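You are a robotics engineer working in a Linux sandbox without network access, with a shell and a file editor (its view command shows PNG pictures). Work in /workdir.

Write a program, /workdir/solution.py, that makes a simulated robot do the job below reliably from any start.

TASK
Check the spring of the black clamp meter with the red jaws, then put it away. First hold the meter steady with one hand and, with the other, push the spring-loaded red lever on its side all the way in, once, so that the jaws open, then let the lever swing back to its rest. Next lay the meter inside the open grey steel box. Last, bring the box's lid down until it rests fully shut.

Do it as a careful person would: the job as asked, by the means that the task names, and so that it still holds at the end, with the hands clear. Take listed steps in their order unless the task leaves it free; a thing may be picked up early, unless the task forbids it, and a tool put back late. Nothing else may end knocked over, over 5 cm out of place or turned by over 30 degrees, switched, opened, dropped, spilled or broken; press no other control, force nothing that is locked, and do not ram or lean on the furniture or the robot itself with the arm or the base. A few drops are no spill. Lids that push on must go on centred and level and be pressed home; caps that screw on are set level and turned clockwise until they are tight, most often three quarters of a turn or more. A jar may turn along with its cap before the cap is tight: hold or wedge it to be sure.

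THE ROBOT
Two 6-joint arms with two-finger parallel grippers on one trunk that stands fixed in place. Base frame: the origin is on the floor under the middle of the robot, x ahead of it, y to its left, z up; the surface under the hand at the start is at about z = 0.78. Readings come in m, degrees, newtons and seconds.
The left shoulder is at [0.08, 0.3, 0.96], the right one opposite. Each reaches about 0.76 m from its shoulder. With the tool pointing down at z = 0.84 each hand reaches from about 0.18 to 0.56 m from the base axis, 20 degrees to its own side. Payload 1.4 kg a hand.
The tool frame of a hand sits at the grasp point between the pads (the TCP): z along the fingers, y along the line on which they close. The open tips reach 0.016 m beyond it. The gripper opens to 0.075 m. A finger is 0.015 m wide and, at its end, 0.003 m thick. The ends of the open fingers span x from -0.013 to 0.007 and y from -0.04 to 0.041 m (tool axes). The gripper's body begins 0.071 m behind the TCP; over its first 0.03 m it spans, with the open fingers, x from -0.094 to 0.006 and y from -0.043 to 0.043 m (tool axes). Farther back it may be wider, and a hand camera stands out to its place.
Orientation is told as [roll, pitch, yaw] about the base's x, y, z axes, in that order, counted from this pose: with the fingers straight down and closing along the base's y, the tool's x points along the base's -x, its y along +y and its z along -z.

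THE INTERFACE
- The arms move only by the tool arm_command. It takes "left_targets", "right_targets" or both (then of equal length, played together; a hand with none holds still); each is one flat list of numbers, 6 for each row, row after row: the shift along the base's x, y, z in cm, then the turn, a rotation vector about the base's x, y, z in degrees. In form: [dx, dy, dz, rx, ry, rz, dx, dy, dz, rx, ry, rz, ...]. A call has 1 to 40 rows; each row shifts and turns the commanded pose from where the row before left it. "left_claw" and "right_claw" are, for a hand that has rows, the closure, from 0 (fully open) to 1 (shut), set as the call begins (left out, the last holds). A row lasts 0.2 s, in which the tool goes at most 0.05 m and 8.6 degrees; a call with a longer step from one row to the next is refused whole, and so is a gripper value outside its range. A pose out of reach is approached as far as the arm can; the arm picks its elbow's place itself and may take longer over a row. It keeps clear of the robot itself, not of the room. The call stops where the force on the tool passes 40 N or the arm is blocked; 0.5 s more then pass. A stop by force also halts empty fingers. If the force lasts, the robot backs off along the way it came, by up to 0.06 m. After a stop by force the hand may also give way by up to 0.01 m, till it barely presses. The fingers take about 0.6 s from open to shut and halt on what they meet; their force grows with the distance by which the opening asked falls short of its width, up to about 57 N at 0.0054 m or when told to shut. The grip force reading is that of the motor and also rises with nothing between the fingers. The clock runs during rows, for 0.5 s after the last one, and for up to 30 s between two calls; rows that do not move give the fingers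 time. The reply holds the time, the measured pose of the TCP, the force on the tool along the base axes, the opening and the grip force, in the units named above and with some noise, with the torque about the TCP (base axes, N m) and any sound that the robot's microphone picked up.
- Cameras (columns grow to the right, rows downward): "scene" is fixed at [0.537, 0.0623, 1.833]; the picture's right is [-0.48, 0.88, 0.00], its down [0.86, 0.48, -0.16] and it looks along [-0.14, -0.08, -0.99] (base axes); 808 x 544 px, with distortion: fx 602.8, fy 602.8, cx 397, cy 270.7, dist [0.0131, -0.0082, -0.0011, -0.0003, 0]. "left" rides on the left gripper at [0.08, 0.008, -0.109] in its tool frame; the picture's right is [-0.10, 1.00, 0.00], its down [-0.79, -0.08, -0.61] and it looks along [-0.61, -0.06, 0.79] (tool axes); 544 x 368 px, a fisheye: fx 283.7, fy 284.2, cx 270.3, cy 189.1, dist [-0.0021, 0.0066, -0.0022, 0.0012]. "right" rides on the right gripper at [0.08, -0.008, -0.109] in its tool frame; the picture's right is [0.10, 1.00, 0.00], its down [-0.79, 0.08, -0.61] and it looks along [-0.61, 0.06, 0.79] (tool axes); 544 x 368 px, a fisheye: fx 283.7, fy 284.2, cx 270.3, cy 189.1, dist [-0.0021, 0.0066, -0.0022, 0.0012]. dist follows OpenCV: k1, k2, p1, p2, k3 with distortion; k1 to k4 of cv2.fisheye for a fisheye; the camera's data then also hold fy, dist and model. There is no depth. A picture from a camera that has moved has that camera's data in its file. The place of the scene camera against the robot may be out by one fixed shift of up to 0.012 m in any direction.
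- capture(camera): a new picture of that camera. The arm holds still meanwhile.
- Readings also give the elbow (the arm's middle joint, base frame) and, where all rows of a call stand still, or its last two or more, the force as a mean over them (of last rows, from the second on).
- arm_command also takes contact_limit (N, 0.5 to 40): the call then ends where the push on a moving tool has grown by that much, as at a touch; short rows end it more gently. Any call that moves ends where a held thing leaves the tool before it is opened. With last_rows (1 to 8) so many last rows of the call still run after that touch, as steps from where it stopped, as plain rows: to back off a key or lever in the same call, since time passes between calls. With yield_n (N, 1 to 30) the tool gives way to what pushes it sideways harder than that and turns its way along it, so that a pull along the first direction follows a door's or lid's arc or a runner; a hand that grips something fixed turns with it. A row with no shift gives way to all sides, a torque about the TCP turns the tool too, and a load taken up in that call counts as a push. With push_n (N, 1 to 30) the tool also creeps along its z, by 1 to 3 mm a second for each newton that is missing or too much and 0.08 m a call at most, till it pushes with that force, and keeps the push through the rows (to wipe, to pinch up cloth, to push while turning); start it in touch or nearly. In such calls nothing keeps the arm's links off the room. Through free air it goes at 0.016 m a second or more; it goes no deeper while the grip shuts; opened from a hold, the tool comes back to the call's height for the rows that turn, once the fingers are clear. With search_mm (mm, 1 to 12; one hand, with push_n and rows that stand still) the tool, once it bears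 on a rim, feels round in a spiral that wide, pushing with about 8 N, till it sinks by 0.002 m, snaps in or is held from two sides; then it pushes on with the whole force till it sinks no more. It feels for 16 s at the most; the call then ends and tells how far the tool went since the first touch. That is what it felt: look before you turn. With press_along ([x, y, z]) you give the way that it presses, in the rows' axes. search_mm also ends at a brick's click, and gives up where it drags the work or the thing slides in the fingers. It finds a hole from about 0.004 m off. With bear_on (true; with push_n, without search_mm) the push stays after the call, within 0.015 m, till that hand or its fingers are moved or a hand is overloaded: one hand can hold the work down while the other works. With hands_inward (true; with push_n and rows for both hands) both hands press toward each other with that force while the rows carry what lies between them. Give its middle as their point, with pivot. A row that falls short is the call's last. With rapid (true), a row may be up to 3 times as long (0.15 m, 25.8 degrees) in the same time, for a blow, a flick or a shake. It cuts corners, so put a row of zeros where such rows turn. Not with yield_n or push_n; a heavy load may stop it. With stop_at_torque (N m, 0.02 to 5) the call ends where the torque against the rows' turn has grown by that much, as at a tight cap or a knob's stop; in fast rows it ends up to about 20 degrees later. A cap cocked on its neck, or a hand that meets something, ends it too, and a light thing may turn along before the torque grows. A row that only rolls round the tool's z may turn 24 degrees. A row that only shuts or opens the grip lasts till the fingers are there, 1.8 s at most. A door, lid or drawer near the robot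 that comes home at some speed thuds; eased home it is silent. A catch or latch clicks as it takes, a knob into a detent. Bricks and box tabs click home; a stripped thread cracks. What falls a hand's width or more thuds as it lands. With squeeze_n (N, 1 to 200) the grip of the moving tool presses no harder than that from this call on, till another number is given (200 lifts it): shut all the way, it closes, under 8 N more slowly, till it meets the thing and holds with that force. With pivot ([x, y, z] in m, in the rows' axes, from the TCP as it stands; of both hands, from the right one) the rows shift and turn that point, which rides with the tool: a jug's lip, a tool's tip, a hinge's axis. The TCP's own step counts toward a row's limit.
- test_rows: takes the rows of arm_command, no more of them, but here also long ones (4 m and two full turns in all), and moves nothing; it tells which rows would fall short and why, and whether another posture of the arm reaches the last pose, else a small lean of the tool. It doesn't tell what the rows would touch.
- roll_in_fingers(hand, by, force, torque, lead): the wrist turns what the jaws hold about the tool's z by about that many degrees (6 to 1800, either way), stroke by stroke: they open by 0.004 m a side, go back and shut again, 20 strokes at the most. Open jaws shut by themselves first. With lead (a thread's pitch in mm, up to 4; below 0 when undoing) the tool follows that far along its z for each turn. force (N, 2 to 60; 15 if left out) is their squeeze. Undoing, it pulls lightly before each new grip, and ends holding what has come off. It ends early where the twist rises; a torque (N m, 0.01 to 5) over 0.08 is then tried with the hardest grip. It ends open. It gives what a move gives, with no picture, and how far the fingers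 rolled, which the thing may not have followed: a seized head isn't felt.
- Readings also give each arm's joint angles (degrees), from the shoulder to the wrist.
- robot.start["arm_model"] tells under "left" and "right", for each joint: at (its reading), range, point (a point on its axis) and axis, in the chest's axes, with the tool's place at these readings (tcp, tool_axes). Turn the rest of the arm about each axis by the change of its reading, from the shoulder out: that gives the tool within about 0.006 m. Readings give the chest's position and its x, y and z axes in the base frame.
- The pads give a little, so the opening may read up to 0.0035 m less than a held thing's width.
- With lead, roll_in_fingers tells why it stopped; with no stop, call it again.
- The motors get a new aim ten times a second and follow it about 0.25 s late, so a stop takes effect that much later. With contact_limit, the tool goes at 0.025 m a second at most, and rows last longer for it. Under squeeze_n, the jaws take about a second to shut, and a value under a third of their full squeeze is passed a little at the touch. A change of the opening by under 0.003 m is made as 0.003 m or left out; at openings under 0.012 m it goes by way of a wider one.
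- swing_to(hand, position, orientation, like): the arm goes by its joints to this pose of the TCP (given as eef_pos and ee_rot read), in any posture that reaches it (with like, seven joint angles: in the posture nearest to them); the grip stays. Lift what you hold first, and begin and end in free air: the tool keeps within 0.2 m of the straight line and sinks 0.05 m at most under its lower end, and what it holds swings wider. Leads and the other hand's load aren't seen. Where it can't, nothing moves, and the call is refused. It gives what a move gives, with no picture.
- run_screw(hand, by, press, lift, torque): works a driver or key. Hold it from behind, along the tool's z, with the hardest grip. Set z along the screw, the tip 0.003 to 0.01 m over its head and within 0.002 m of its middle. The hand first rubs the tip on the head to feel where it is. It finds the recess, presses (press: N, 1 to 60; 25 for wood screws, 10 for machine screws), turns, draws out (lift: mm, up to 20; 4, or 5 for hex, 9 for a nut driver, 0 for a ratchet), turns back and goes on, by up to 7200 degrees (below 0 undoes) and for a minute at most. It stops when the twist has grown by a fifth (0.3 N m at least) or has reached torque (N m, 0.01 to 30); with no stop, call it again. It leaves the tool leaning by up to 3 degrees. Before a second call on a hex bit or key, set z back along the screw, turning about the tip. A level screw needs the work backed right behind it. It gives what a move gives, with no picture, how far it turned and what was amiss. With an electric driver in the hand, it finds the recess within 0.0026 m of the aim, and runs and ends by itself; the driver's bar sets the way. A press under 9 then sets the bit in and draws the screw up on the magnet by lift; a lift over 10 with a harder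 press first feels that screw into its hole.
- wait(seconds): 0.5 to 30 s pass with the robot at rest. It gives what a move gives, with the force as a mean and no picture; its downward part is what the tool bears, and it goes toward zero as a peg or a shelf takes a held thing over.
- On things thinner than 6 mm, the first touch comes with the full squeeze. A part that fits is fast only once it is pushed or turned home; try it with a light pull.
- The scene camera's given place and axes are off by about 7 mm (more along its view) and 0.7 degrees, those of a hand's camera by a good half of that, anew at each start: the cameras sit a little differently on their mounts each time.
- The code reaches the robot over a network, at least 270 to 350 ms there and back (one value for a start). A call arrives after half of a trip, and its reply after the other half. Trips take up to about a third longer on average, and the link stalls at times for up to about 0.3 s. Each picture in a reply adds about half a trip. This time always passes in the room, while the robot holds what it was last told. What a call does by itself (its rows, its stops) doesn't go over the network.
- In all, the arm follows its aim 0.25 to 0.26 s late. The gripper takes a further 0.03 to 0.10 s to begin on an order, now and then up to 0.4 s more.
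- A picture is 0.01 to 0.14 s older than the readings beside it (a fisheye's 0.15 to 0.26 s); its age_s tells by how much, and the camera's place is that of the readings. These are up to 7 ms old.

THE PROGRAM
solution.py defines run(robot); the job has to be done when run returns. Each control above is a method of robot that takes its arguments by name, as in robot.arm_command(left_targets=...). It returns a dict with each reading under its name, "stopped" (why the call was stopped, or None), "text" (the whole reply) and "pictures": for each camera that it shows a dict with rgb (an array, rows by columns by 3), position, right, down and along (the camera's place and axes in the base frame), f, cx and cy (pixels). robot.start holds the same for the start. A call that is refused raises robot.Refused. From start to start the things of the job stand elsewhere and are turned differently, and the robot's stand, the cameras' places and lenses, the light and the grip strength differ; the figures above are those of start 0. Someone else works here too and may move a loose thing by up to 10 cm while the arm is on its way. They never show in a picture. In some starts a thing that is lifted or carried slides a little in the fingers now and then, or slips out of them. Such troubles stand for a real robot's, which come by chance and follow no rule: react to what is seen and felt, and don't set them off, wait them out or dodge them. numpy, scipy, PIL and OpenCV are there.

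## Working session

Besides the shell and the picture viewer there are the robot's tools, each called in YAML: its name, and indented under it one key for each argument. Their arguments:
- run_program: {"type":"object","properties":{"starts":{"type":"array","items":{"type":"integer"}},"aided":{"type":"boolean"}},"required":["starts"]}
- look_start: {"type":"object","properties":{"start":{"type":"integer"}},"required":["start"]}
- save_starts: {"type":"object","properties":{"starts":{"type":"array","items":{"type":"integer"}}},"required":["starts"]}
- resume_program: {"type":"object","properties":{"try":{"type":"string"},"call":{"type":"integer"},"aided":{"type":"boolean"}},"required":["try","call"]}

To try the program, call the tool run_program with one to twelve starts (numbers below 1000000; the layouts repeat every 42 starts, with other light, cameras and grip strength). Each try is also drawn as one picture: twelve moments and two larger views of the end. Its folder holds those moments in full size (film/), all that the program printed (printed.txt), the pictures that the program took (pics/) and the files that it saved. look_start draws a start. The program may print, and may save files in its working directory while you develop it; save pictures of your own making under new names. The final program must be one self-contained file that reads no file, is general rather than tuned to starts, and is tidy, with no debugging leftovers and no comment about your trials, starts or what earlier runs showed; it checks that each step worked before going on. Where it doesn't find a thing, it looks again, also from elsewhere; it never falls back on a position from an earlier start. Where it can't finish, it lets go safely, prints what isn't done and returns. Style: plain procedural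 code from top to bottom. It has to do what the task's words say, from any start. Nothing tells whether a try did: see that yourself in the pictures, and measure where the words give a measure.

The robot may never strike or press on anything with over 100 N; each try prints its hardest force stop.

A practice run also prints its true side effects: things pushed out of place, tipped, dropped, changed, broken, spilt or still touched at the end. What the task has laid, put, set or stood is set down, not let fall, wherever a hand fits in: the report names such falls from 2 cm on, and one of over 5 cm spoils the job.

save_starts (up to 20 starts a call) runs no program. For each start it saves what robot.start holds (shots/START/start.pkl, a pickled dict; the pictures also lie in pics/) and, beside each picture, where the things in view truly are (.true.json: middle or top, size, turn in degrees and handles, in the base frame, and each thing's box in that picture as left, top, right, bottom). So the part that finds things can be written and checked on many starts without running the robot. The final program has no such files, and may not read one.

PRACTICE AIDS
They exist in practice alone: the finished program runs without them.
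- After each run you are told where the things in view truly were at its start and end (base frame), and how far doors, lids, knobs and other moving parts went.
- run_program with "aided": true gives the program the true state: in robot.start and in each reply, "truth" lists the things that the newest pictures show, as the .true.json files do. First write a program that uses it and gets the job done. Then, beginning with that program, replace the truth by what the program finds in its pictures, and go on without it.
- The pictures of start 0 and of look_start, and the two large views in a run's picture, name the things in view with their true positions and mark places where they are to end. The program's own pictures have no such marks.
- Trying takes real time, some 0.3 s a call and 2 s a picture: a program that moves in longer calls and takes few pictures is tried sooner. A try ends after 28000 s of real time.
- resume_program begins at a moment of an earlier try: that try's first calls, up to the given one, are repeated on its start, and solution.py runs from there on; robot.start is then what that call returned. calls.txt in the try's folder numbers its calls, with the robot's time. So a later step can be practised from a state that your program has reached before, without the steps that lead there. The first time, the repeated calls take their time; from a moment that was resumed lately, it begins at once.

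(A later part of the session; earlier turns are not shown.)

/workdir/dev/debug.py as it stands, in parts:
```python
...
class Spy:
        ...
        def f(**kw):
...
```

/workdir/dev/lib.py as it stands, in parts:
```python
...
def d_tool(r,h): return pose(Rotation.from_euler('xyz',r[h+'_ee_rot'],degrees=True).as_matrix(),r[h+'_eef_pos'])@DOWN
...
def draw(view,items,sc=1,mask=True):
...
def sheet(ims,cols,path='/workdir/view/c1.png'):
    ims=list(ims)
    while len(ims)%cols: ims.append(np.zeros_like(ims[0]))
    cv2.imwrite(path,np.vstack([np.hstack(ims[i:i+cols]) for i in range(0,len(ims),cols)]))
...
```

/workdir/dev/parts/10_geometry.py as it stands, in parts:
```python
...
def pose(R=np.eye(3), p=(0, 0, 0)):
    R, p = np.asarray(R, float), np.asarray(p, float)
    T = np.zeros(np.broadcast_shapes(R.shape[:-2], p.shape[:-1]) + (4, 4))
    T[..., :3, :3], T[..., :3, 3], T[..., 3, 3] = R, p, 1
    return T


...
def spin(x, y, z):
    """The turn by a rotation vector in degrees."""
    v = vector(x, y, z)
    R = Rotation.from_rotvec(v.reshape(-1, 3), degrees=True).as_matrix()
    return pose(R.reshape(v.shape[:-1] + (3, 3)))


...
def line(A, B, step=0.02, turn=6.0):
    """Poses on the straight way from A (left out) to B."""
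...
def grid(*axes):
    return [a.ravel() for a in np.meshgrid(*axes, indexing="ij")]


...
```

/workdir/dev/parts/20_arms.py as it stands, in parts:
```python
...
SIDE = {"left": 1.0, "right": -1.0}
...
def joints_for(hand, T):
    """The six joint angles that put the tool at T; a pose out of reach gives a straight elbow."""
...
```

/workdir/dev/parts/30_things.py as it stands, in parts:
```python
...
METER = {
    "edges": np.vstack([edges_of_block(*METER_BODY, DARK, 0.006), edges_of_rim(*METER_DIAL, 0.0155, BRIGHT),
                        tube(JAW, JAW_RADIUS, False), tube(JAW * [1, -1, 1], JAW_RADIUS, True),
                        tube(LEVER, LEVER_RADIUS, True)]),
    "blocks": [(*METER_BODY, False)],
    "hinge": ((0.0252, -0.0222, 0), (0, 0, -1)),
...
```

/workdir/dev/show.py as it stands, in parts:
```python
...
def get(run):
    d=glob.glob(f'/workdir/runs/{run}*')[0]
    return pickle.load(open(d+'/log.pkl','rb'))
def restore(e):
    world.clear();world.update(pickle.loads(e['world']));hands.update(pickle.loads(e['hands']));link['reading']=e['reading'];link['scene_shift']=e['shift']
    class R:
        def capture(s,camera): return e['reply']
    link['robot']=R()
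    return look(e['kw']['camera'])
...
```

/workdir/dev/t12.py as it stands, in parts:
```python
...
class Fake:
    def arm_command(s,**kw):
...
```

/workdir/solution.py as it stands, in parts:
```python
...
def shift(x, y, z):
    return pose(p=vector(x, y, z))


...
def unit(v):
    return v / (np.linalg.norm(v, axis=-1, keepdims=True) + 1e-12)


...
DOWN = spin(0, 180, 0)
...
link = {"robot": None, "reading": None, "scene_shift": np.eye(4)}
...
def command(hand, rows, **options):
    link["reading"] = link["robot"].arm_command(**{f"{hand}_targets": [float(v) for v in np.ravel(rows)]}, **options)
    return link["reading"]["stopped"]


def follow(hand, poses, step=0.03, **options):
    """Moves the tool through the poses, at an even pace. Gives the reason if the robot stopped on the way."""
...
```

View /workdir/view/c1.png

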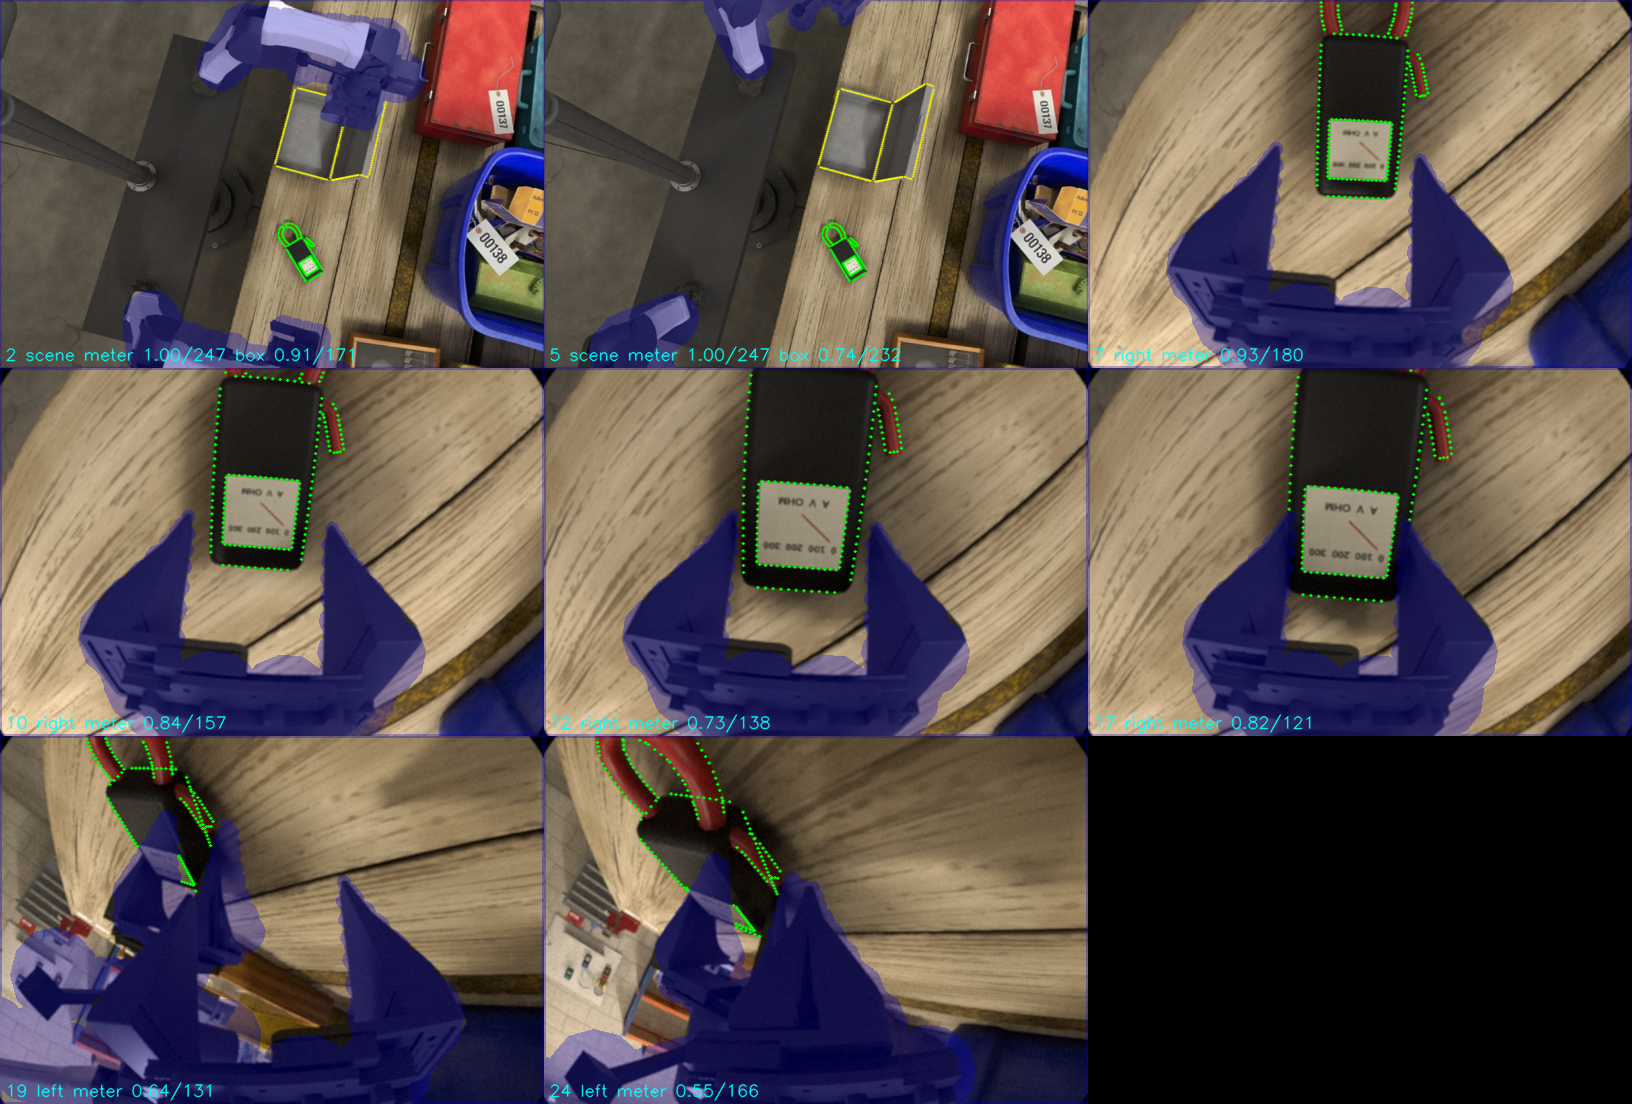

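```bash
cd /workdir/dev; cat > t13.py <<'E'
from show import *
L=get('006');ims=[]
for e in L:
    if e['name']!='capture': r=e['reply'];print(e['n'],r['right_finger_gap'],r['right_grasp_force'])
for n,box in ((12,(150,0,400,260)),(17,(150,0,400,260)),(19,(60,0,310,260)),(24,(30,0,280,260))):
    e=[e for e in L if e['n']==n][0];v=restore(e)
    _,v['camera'],f=max([f for f in e['fits'] if f[0]=='meter'],key=lambda f:f[2]['score'])
    v['rgb']=np.uint8(255*(v['rgb']/255)**0.55)
    ims.append(draw(v,[(METER,f['pose'],0,(0,255,0))],3,False)[box[1]*3:box[3]*3,box[0]*3:box[2]*3])
sheet(ims,2)
print([t for t in L[-1]['reply']['truth'] if 'clamp' in t['name']])
E
python t13.py
```

```text
1 0.0751 0.1
3 0.0751 0.0
4 0.0751 0.2
6 0.0751 0.1
8 0.0751 0.1
9 0.0751 0.2
11 0.0751 0.0
13 0.0751 0.2
14 0.0751 0.0
15 0.0748 0.1
16 0.0598 56.5
18 0.0598 55.7
20 0.0598 55.7
21 0.0598 55.7
22 0.0598 56.0
23 0.0598 55.8
[{'name': 'clamp meter', 'centre': [0.436, -0.093, 0.795], 'size': [0.175, 0.065, 0.03], 'yaw': 136.0, 'tilt': 0, 'foot_top_z': [0.78, 0.81]}, {'name': 'clamp meter jaw lever', 'centre': [0.422, -0.042, 0.795], 'handles': [[0.472, -0.065, 0.795]], 'moves': 'turns', 'axis': [0.0, 0.0, -1.0], 'pivot': [0.434, -0.059, 0.795], 'now': -0.0, 'shut_open': [0.0, 24.0]}]
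```

View /workdir/view/c1.png

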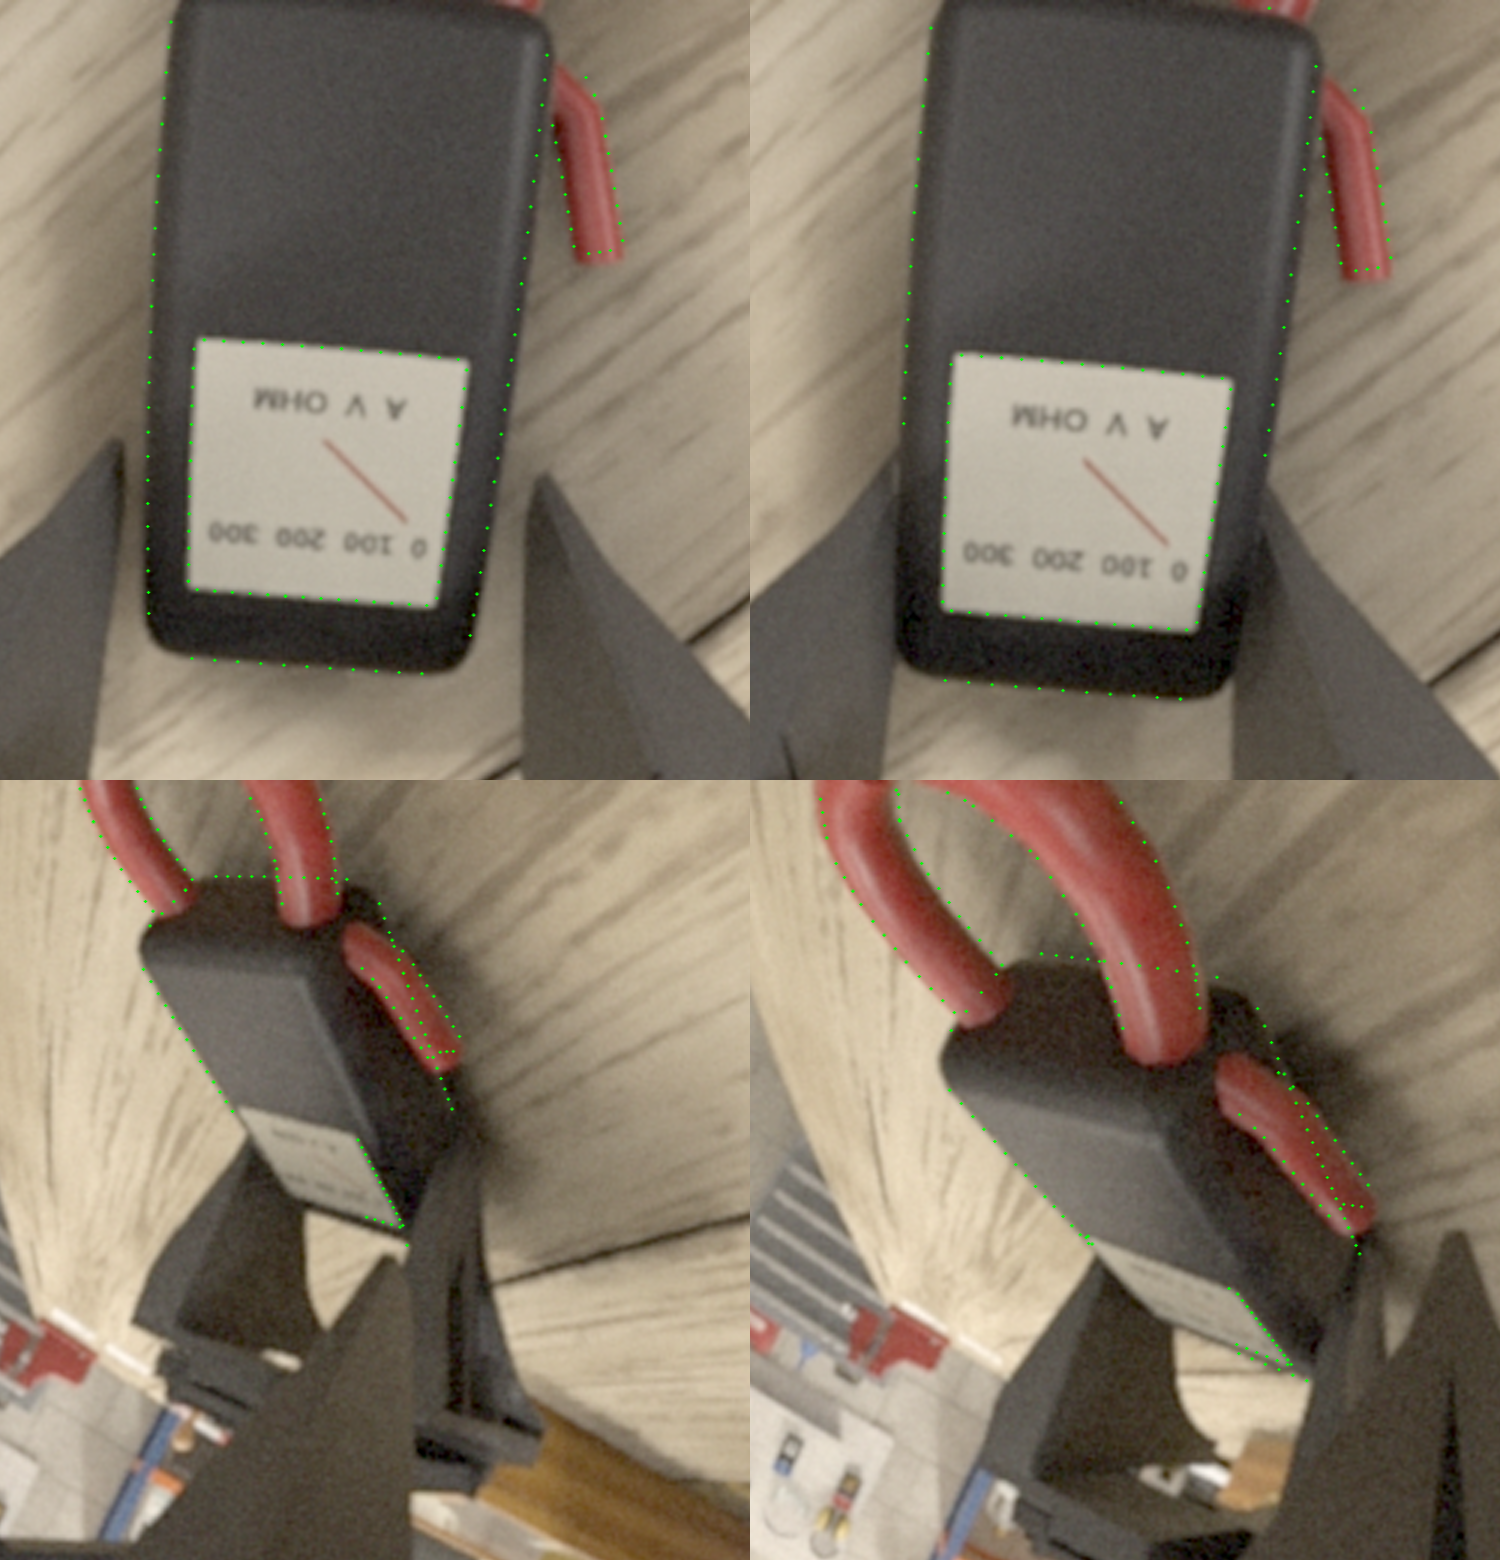

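```bash
cd /workdir/dev; cat > t14.py <<'E'
from show import *
np.set_printoptions(precision=2)
L=get(sys.argv[1])
for h in SIDE:
    C=d_tool(L[0]['reading'],h);qp=joints_for(h,C)
    for e in L:
        if h+'_targets' not in e['kw']: continue
        for r in np.reshape(e['kw'][h+'_targets'],(-1,6)):
            qp=joints_for(h,C)
            C=pose((spin(*r[3:])@C)[:3,:3],C[:3,3]+r[:3]/100)
        T=d_tool(e['reply'],h);q=joints_for(h,T);q0=joints_for(h,d_tool(e['reading'],h))
        print(e['n'],h[0],len(e['kw'][h+'_targets'])//6,e['reply']['stopped'],'moved',q-q0,'last',joints_for(h,C)-qp,'lag',joints_for(h,C)-q,np.round(1000*(C-T)[:3,3],1))
        if e['reply']['stopped']: C=T
E
python t14.py 006
```

```text
1 l 4 None moved [ -0.02  -1.88 -24.67  26.05  -0.1   -0.12] last [ 0.    0.99 -8.3   7.32  0.    0.  ] lag [ 0.02  0.66 -1.08  0.92  0.1   0.12] [0.3 0.1 0.9]
3 l 13 None moved [-54.92 -23.76  42.5  -36.64   0.37   0.28] last [-2.95 -0.46  1.32 -2.62  0.34  2.1 ] lag [-0.2  -0.46  0.28 -0.22  0.27  0.29] [-1.5  0.7  1.1]
18 l 29 None moved [ 82.17  56.17 -57.66  -5.39 -29.95  -3.51] last [ 0.27  3.39  0.91 -4.44  0.11  0.28] lag [ 0.2   0.81 -0.31 -0.02  0.3   0.08] [-0.7 -0.9 -6.2]
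20 l 1 None moved [ 0.04  0.19 -0.21  0.05  0.07 -0.06] last [0. 0. 0. 0. 0. 0.] lag [ 0.16  0.62 -0.09 -0.06  0.23  0.14] [-1.  -0.6 -5.4]
21 l 2 None moved [  3.75   0.47  11.6  -15.86   0.18   5.65] last [ 1.96 -0.21  5.46 -8.15  0.21  2.8 ] lag [ 0.29 -1.23  0.84 -1.13  0.27  0.08] [ 1.3 -3.3  8. ]
22 l 1 None moved [ 0.31 -1.96  1.64 -2.25  0.18 -0.05] last [ 0.14 -1.89  1.04 -1.15  0.09 -0.05] lag [ 0.11 -1.16  0.23 -0.04  0.18  0.08] [ 1.  -1.5  9.5]
23 l 1 None moved [-0.   -0.17  0.22  0.35  0.09  0.  ] last [-0.17  0.   -0.5   1.05 -0.11  0.01] lag [-0.06 -0.99 -0.49  0.66 -0.01  0.09] [ 2.3 -0.9 11.1]
1 r 4 None moved [ -0.03  -1.57 -25.07  26.74   0.    -0.03] last [ 0.    0.92 -8.2   7.28  0.    0.  ] lag [ 0.03  0.14 -0.38  0.14 -0.    0.03] [0.8 0.2 0.7]
4 r 12 None moved [-54.61 -25.38  42.57 -37.39   0.79   0.2 ] last [-5.64  0.76  1.77 -3.51 -0.89 -2.99] lag [-0.07  0.24  1.05 -0.88 -0.35  0.12] [-0.1  1.5 -5.9]
6 r 15 None moved [ 67.95  54.93 -54.84  27.5  -13.39  57.35] last [ 2.67  6.65 -8.37  4.3  -1.58  1.81] lag [ 0.28  0.9  -0.86  0.67 -0.27  0.52] [-1.1  2.9 -2.6]
8 r 2 None moved [-0.    6.66 -6.69  0.78  0.59 -1.04] last [ 0.01  2.78 -2.89  0.35  0.48 -0.75] lag [ 0.29  0.92 -0.73  0.4   0.33 -0.33] [-1.3  1.  -4.4]
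9 r 1 None moved [ 0.12  0.37 -0.62  0.18  0.55 -0.93] last [ 0.02 -0.14  0.5  -0.49  0.59 -0.85] lag [ 0.19  0.41  0.4  -0.26  0.37 -0.25] [-2.2 -0.1 -5.1]
11 r 5 None moved [-0.01  1.82  3.28 -5.3   0.11  0.03] last [ 0.01  0.4   0.54 -0.94  0.03  0.02] lag [ 0.24  0.5   0.88 -0.62  0.43 -0.17] [-3.8 -0.2 -7.7]
13 r 1 None moved [-0.15  1.02 -0.54  0.51 -0.06 -0.44] last [-0.15  1.13 -1.28  1.2  -0.44 -0.49] lag [ 0.24  0.62  0.14  0.07  0.05 -0.22] [-3.4  0.8 -5. ]
14 r 1 None moved [ 0.1   0.67 -1.27  1.05 -0.18 -0.29] last [-0.    0.1  -0.71  0.68 -0.38 -0.05] lag [ 0.13  0.05  0.7  -0.3  -0.15  0.01] [-2.7  0.8 -2.8]
15 r 1 None moved [ 0.05 -0.27  0.39 -0.39 -0.18  0.1 ] last [-0.11 -0.56  0.54 -0.36 -0.2   0.24] lag [-0.03 -0.24  0.85 -0.27 -0.17  0.15] [-2.2 -0.2 -1.1]
16 r 1 None moved [-0.1   0.19 -0.27  0.36 -0.05 -0.06] last [0. 0. 0. 0. 0. 0.] lag [ 0.08 -0.43  1.12 -0.63 -0.12  0.21] [-1.8  0.6 -1. ]
```

```bash
cd /workdir/dev; cat > build.py <<'E'
import glob,sys
src=''.join(open(f).read() for f in sorted(glob.glob('/workdir/dev/parts/*.py')))
for f in sys.argv[1:]: src+='\n'+open('/workdir/dev/'+f).read()
open('/workdir/solution.py','w').write(src.rstrip()+'\n')
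compile(src,'solution.py','exec')
E
cat > exp5.py <<'E'
def run(robot):
    global VERBOSE
    VERBOSE=0
    link.update(robot=robot,reading=robot.start)
    link['reading']=robot.arm_command(left_targets=[0,0,3,0,0,0]*4,right_targets=[0,0,3,0,0,0]*4)
    h='right';rng=np.random.default_rng(1)
    home=shift(0.42,-0.2,0.9)@spin(0,0,20)@spin(0,-10,0)@DOWN
    follow(h,[home])
    off=np.zeros(3)
    for i in range(70):
        size=rng.choice([0.002,0.005,0.015,0.04]);step=rng.choice([0.003,0.01,0.03])
        d=unit(rng.normal(size=3)-off/0.04)*size;off+=d
        n=int(np.ceil(size/step))
        command(h,[np.r_[100*d/n,rng.normal(size=3)*0]]*n)
        if i%5==0: command(h,np.zeros((3,6)))
E
python build.py exp5.py debug.py
```

```text
(no output)
```

run_program:
  starts: [3,11]
  aided: true

```text
start 3: the program ran to its end; ended at 128 s after 86 calls; force stops 0; side effects: none; picture: runs/007_start3/film.png
truly, at the start (base frame, m): clamp meter middle [0.543, -0.211, 0.795], turned -119.0 degrees; clamp meter jaw lever middle [0.498, -0.238, 0.795], turned to -0.0 degrees (shut 0.0, open 24.0); cash box top [0.533, 0.058, 0.784], turned -50.0 degrees; cash box lid middle [0.632, 0.142, 0.914], turned to 105.0 degrees (shut 0.0, open 105.0); cash box middle [0.533, 0.058, 0.806], turned -50.0 degrees; bit case latch middle [0.742, -0.411, 0.825], turned to -0.0 degrees (shut 0.0, open 100.0); inner red case latch middle [0.791, 0.426, 0.864], turned to 0.0 degrees (shut 0.0, open 110.0)
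truly, at the end (base frame, m): clamp meter middle [0.543, -0.211, 0.795], turned -119.0 degrees; clamp meter jaw lever middle [0.498, -0.238, 0.795], turned to -0.0 degrees (shut 0.0, open 24.0); cash box top [0.533, 0.058, 0.784], turned -50.0 degrees; cash box lid middle [0.632, 0.142, 0.914], turned to 105.0 degrees (shut 0.0, open 105.0); cash box middle [0.533, 0.058, 0.806], turned -50.0 degrees; bit case latch middle [0.742, -0.411, 0.825], turned to -0.0 degrees (shut 0.0, open 100.0); inner red case latch middle [0.791, 0.426, 0.864], turned to 0.0 degrees (shut 0.0, open 110.0)
truly, parts that move: clamp meter jaw lever turns from 0 (shut) to 24 (open) degrees: -0 at the start, -0 to -0 on the way, -0 at the end; cash box lid turns from 0 (shut) to 105 (open) degrees: 105 at the start, 105 to 105 on the way, 105 at the end; bit case latch turns from 0 (shut) to 100 (open) degrees: -0 at the start, -0 to -0 on the way, -0 at the end; inner red case latch turns from 0 (shut) to 110 (open) degrees: 0 at the start, 0 to 0 on the way, 0 at the end; bit case lid turns from 0 (shut) to 100 (open) degrees: -0 at the start, -0 to -0 on the way, -0 at the end

start 11: the program ran to its end; ended at 131 s after 86 calls; force stops 0; side effects: none; picture: runs/007_start11/film.png
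truly, at the start (base frame, m): clamp meter middle [0.373, -0.166, 0.795], turned 60.0 degrees; clamp meter jaw lever middle [0.419, -0.139, 0.795], turned to -0.0 degrees (shut 0.0, open 24.0); cash box top [0.41, 0.076, 0.784], turned -101.0 degrees; cash box lid middle [0.538, 0.051, 0.914], turned to 105.0 degrees (shut 0.0, open 105.0); cash box middle [0.41, 0.076, 0.806], turned -101.0 degrees; bit case latch middle [0.642, -0.461, 0.825], turned to -0.0 degrees (shut 0.0, open 100.0); inner red case latch middle [0.691, 0.376, 0.864], turned to 0.0 degrees (shut 0.0, open 110.0); bit case lid middle [0.764, -0.447, 0.835], turned to -0.0 degrees (shut 0.0, open 100.0); wooden bit case middle [0.76, -0.448, 0.804], turned -83.0 degrees; grinding point middle [0.813, -0.33, 0.813], turned -84.0 degrees; grinding point middle [0.815, -0.348, 0.813], turned -83.0 degrees; grinding point middle [0.818, -0.366, 0.813], turned -83.0 degrees; grinding point middle [0.82, -0.384, 0.813], turned -83.0 degrees; grinding point middle [0.824, -0.421, 0.813], turned -83.0 degrees; outer red case latch middle [0.686, 0.635, 0.864], turned to 0.0 degrees (shut 0.0, open 110.0); grinding point middle [0.826, -0.439, 0.813], turned -83.0 degrees
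truly, at the end (base frame, m): clamp meter middle [0.373, -0.166, 0.795], turned 60.0 degrees; clamp meter jaw lever middle [0.419, -0.139, 0.795], turned to -0.0 degrees (shut 0.0, open 24.0); cash box top [0.41, 0.076, 0.784], turned -101.0 degrees; cash box lid middle [0.538, 0.051, 0.914], turned to 105.0 degrees (shut 0.0, open 105.0); cash box middle [0.41, 0.076, 0.806], turned -101.0 degrees; inner red case latch middle [0.691, 0.376, 0.864], turned to 0.0 degrees (shut 0.0, open 110.0); bit case latch middle [0.642, -0.461, 0.825], turned to -0.0 degrees (shut 0.0, open 100.0); grinding point middle [0.813, -0.33, 0.813], turned -84.0 degrees; grinding point middle [0.815, -0.348, 0.813], turned -83.0 degrees; grinding point middle [0.818, -0.366, 0.813], turned -83.0 degrees; bit case lid middle [0.764, -0.447, 0.835], turned to -0.0 degrees (shut 0.0, open 100.0); grinding point middle [0.82, -0.384, 0.813], turned -83.0 degrees; wooden bit case middle [0.76, -0.448, 0.804], turned -83.0 degrees
truly, parts that move: clamp meter jaw lever turns from 0 (shut) to 24 (open) degrees: -0 at the start, -0 to -0 on the way, -0 at the end; cash box lid turns from 0 (shut) to 105 (open) degrees: 105 at the start, 105 to 105 on the way, 105 at the end; bit case latch turns from 0 (shut) to 100 (open) degrees: -0 at the start, -0 to -0 on the way, -0 at the end; inner red case latch turns from 0 (shut) to 110 (open) degrees: 0 at the start, 0 to 0 on the way, 0 at the end; bit case lid turns from 0 (shut) to 100 (open) degrees: -0 at the start, -0 to -0 on the way, -0 at the end; outer red case latch turns from 0 (shut) to 110 (open) degrees: 0 at the start, 0 to 0 on the way, 0 at the end
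```

```bash
cd /workdir/dev; cat > t15.py <<'E'
from show import *
import matplotlib;matplotlib.use('Agg');import matplotlib.pyplot as plt
fig,ax=plt.subplots(2,6,figsize=(20,8))
for k,run in enumerate(('007_start3','007_start11')):
    L=get(run);h='right'
    C=d_tool(L[0]['reading'],h);D=[]
    for e in L:
        rows=np.reshape(e['kw'][h+'_targets'],(-1,6));qc0=joints_for(h,C)
        for r in rows: C=pose((spin(*r[3:])@C)[:3,:3],C[:3,3]+r[:3]/100)
        q=joints_for(h,d_tool(e['reply'],h));q0=joints_for(h,d_tool(e['reading'],h))
        D.append((joints_for(h,C)-q0,joints_for(h,C)-q,np.linalg.norm(rows[-1,:3])))
    D=D[2:]
    X=np.array([d[0] for d in D]);Y=np.array([d[1] for d in D]);S=np.array([d[2] for d in D])
    for j in range(6):
        ax[k,j].scatter(X[:,j],Y[:,j],c=np.where(S==0,'k',np.where(S<0.35,'b',np.where(S<1.1,'g','r'))),s=14);ax[k,j].grid();ax[k,j].set_title('J%d'%(j+1))
plt.tight_layout();plt.savefig('/workdir/view/c1.png',dpi=80)
E
python t15.py
```

```text
Traceback (most recent call last):
  File "/workdir/dev/t15.py", line 2, in <module>
    import matplotlib;matplotlib.use('Agg');import matplotlib.pyplot as plt
    ^^^^^^^^^^^^^^^^^
ModuleNotFoundError: No module named 'matplotlib'
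```

View /workdir/view/c1.png

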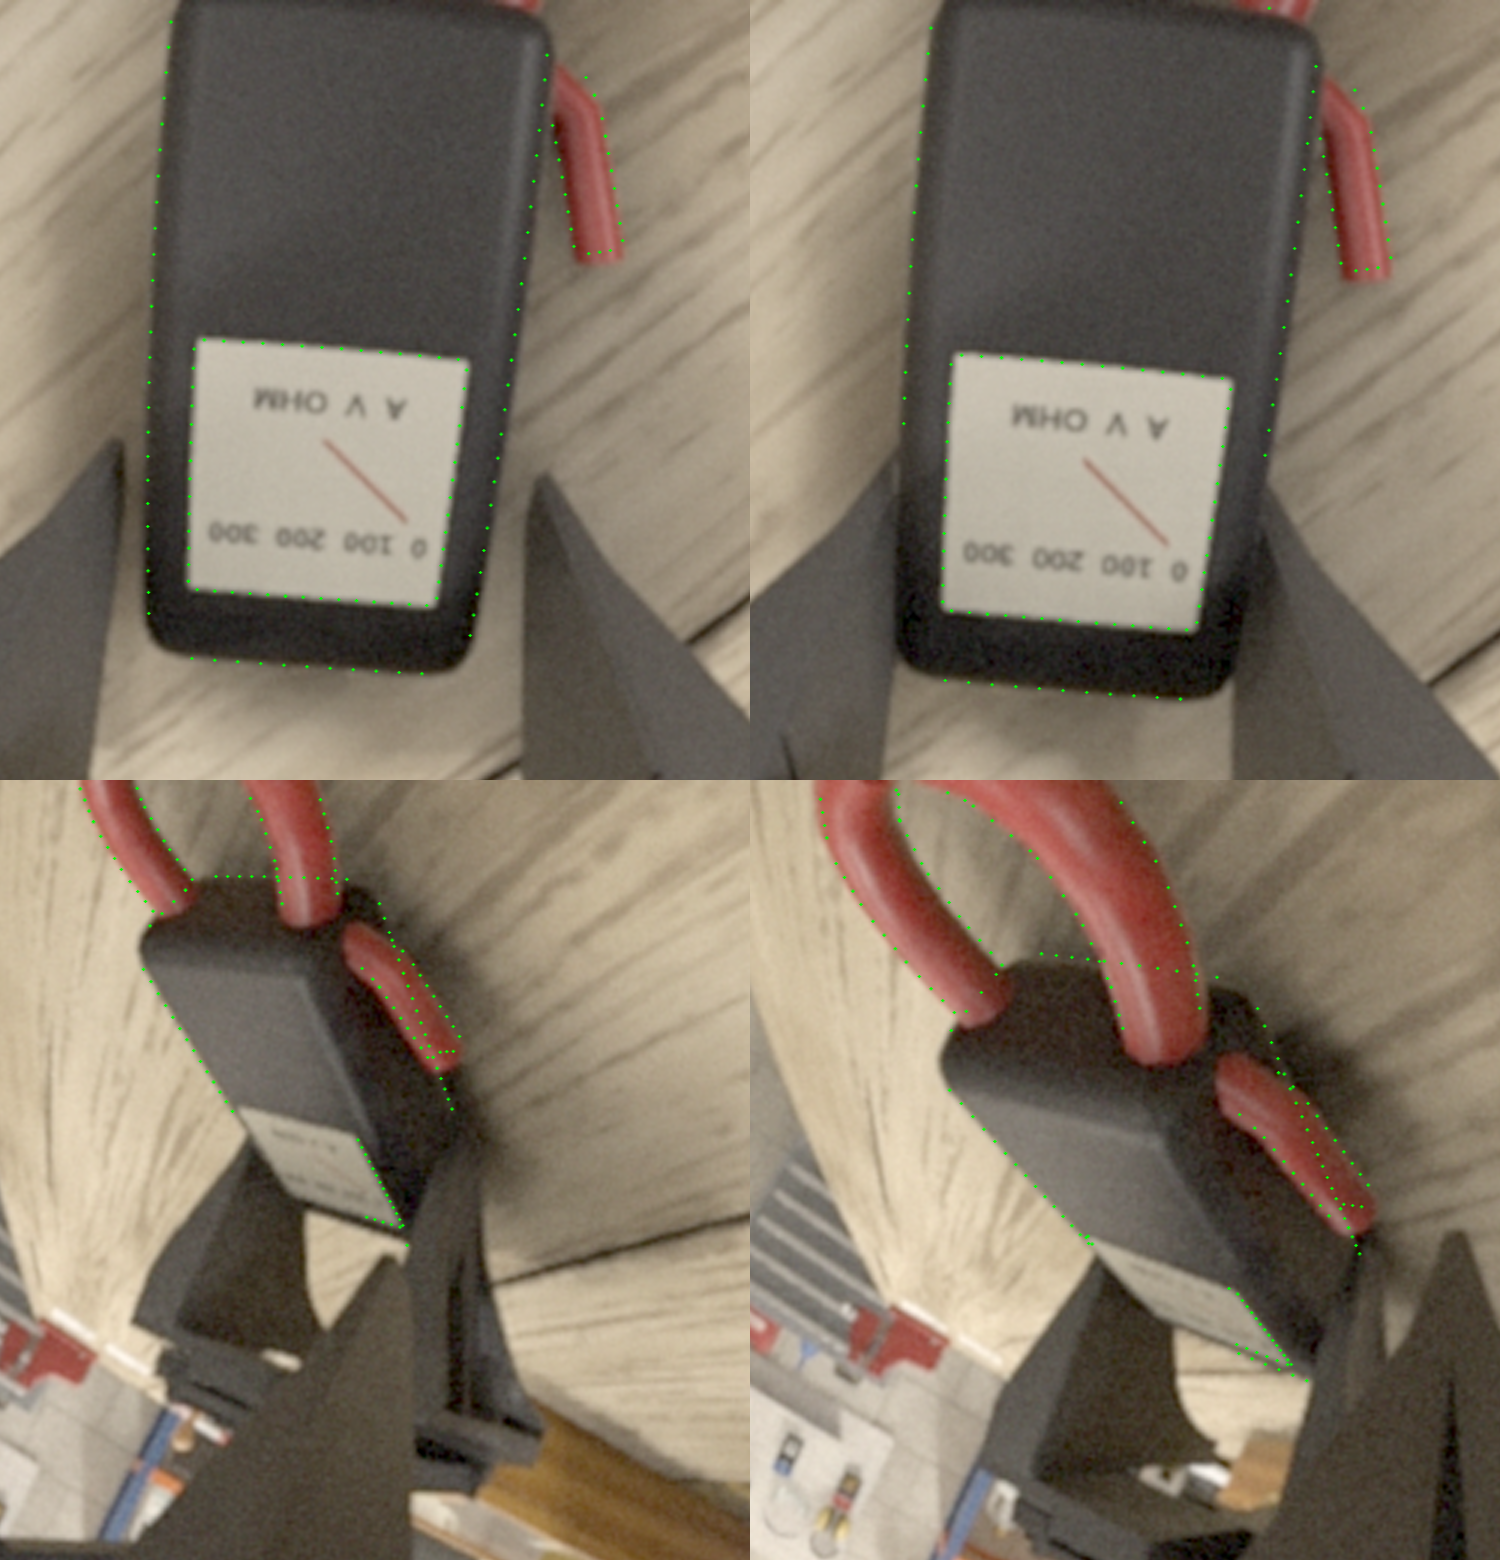

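```bash
cd /workdir/dev; cat > t15.py <<'E'
from show import *
ims=[]
for k,run in enumerate(sys.argv[1:]):
    L=get(run);h='right'
    C=d_tool(L[0]['reading'],h);D=[]
    for e in L:
        rows=np.reshape(e['kw'][h+'_targets'],(-1,6));qc0=joints_for(h,C)
        for r in rows: C=pose((spin(*r[3:])@C)[:3,:3],C[:3,3]+r[:3]/100)
        q=joints_for(h,d_tool(e['reply'],h));q0=joints_for(h,d_tool(e['reading'],h))
        D.append((joints_for(h,C)-q0,joints_for(h,C)-q,np.linalg.norm(rows[-1,:3])))
    D=D[2:]
    for j in range(6):
        im=np.full((240,240,3),255,np.uint8)
        for g in range(-5,6): cv2.line(im,(120+g*24,0),(120+g*24,240),(200,200,200) if g else (0,0,0))
        for g in range(-3,4): cv2.line(im,(0,120+g*40),(240,120+g*40),(200,200,200) if g else (0,0,0))
        for X,Y,S in D: cv2.circle(im,(int(120+24*np.clip(X[j],-4.9,4.9)),int(120-80*Y[j])),2,(0,0,0) if S==0 else (255,0,0) if S<0.35 else (0,160,0) if S<1.1 else (0,0,255),-1)
        cv2.putText(im,'J%d'%(j+1),(5,15),0,0.5,(0,0,0));ims.append(im)
sheet(ims,6)
E
python t15.py 007_start3 007_start11
```

```text
(no output)
```

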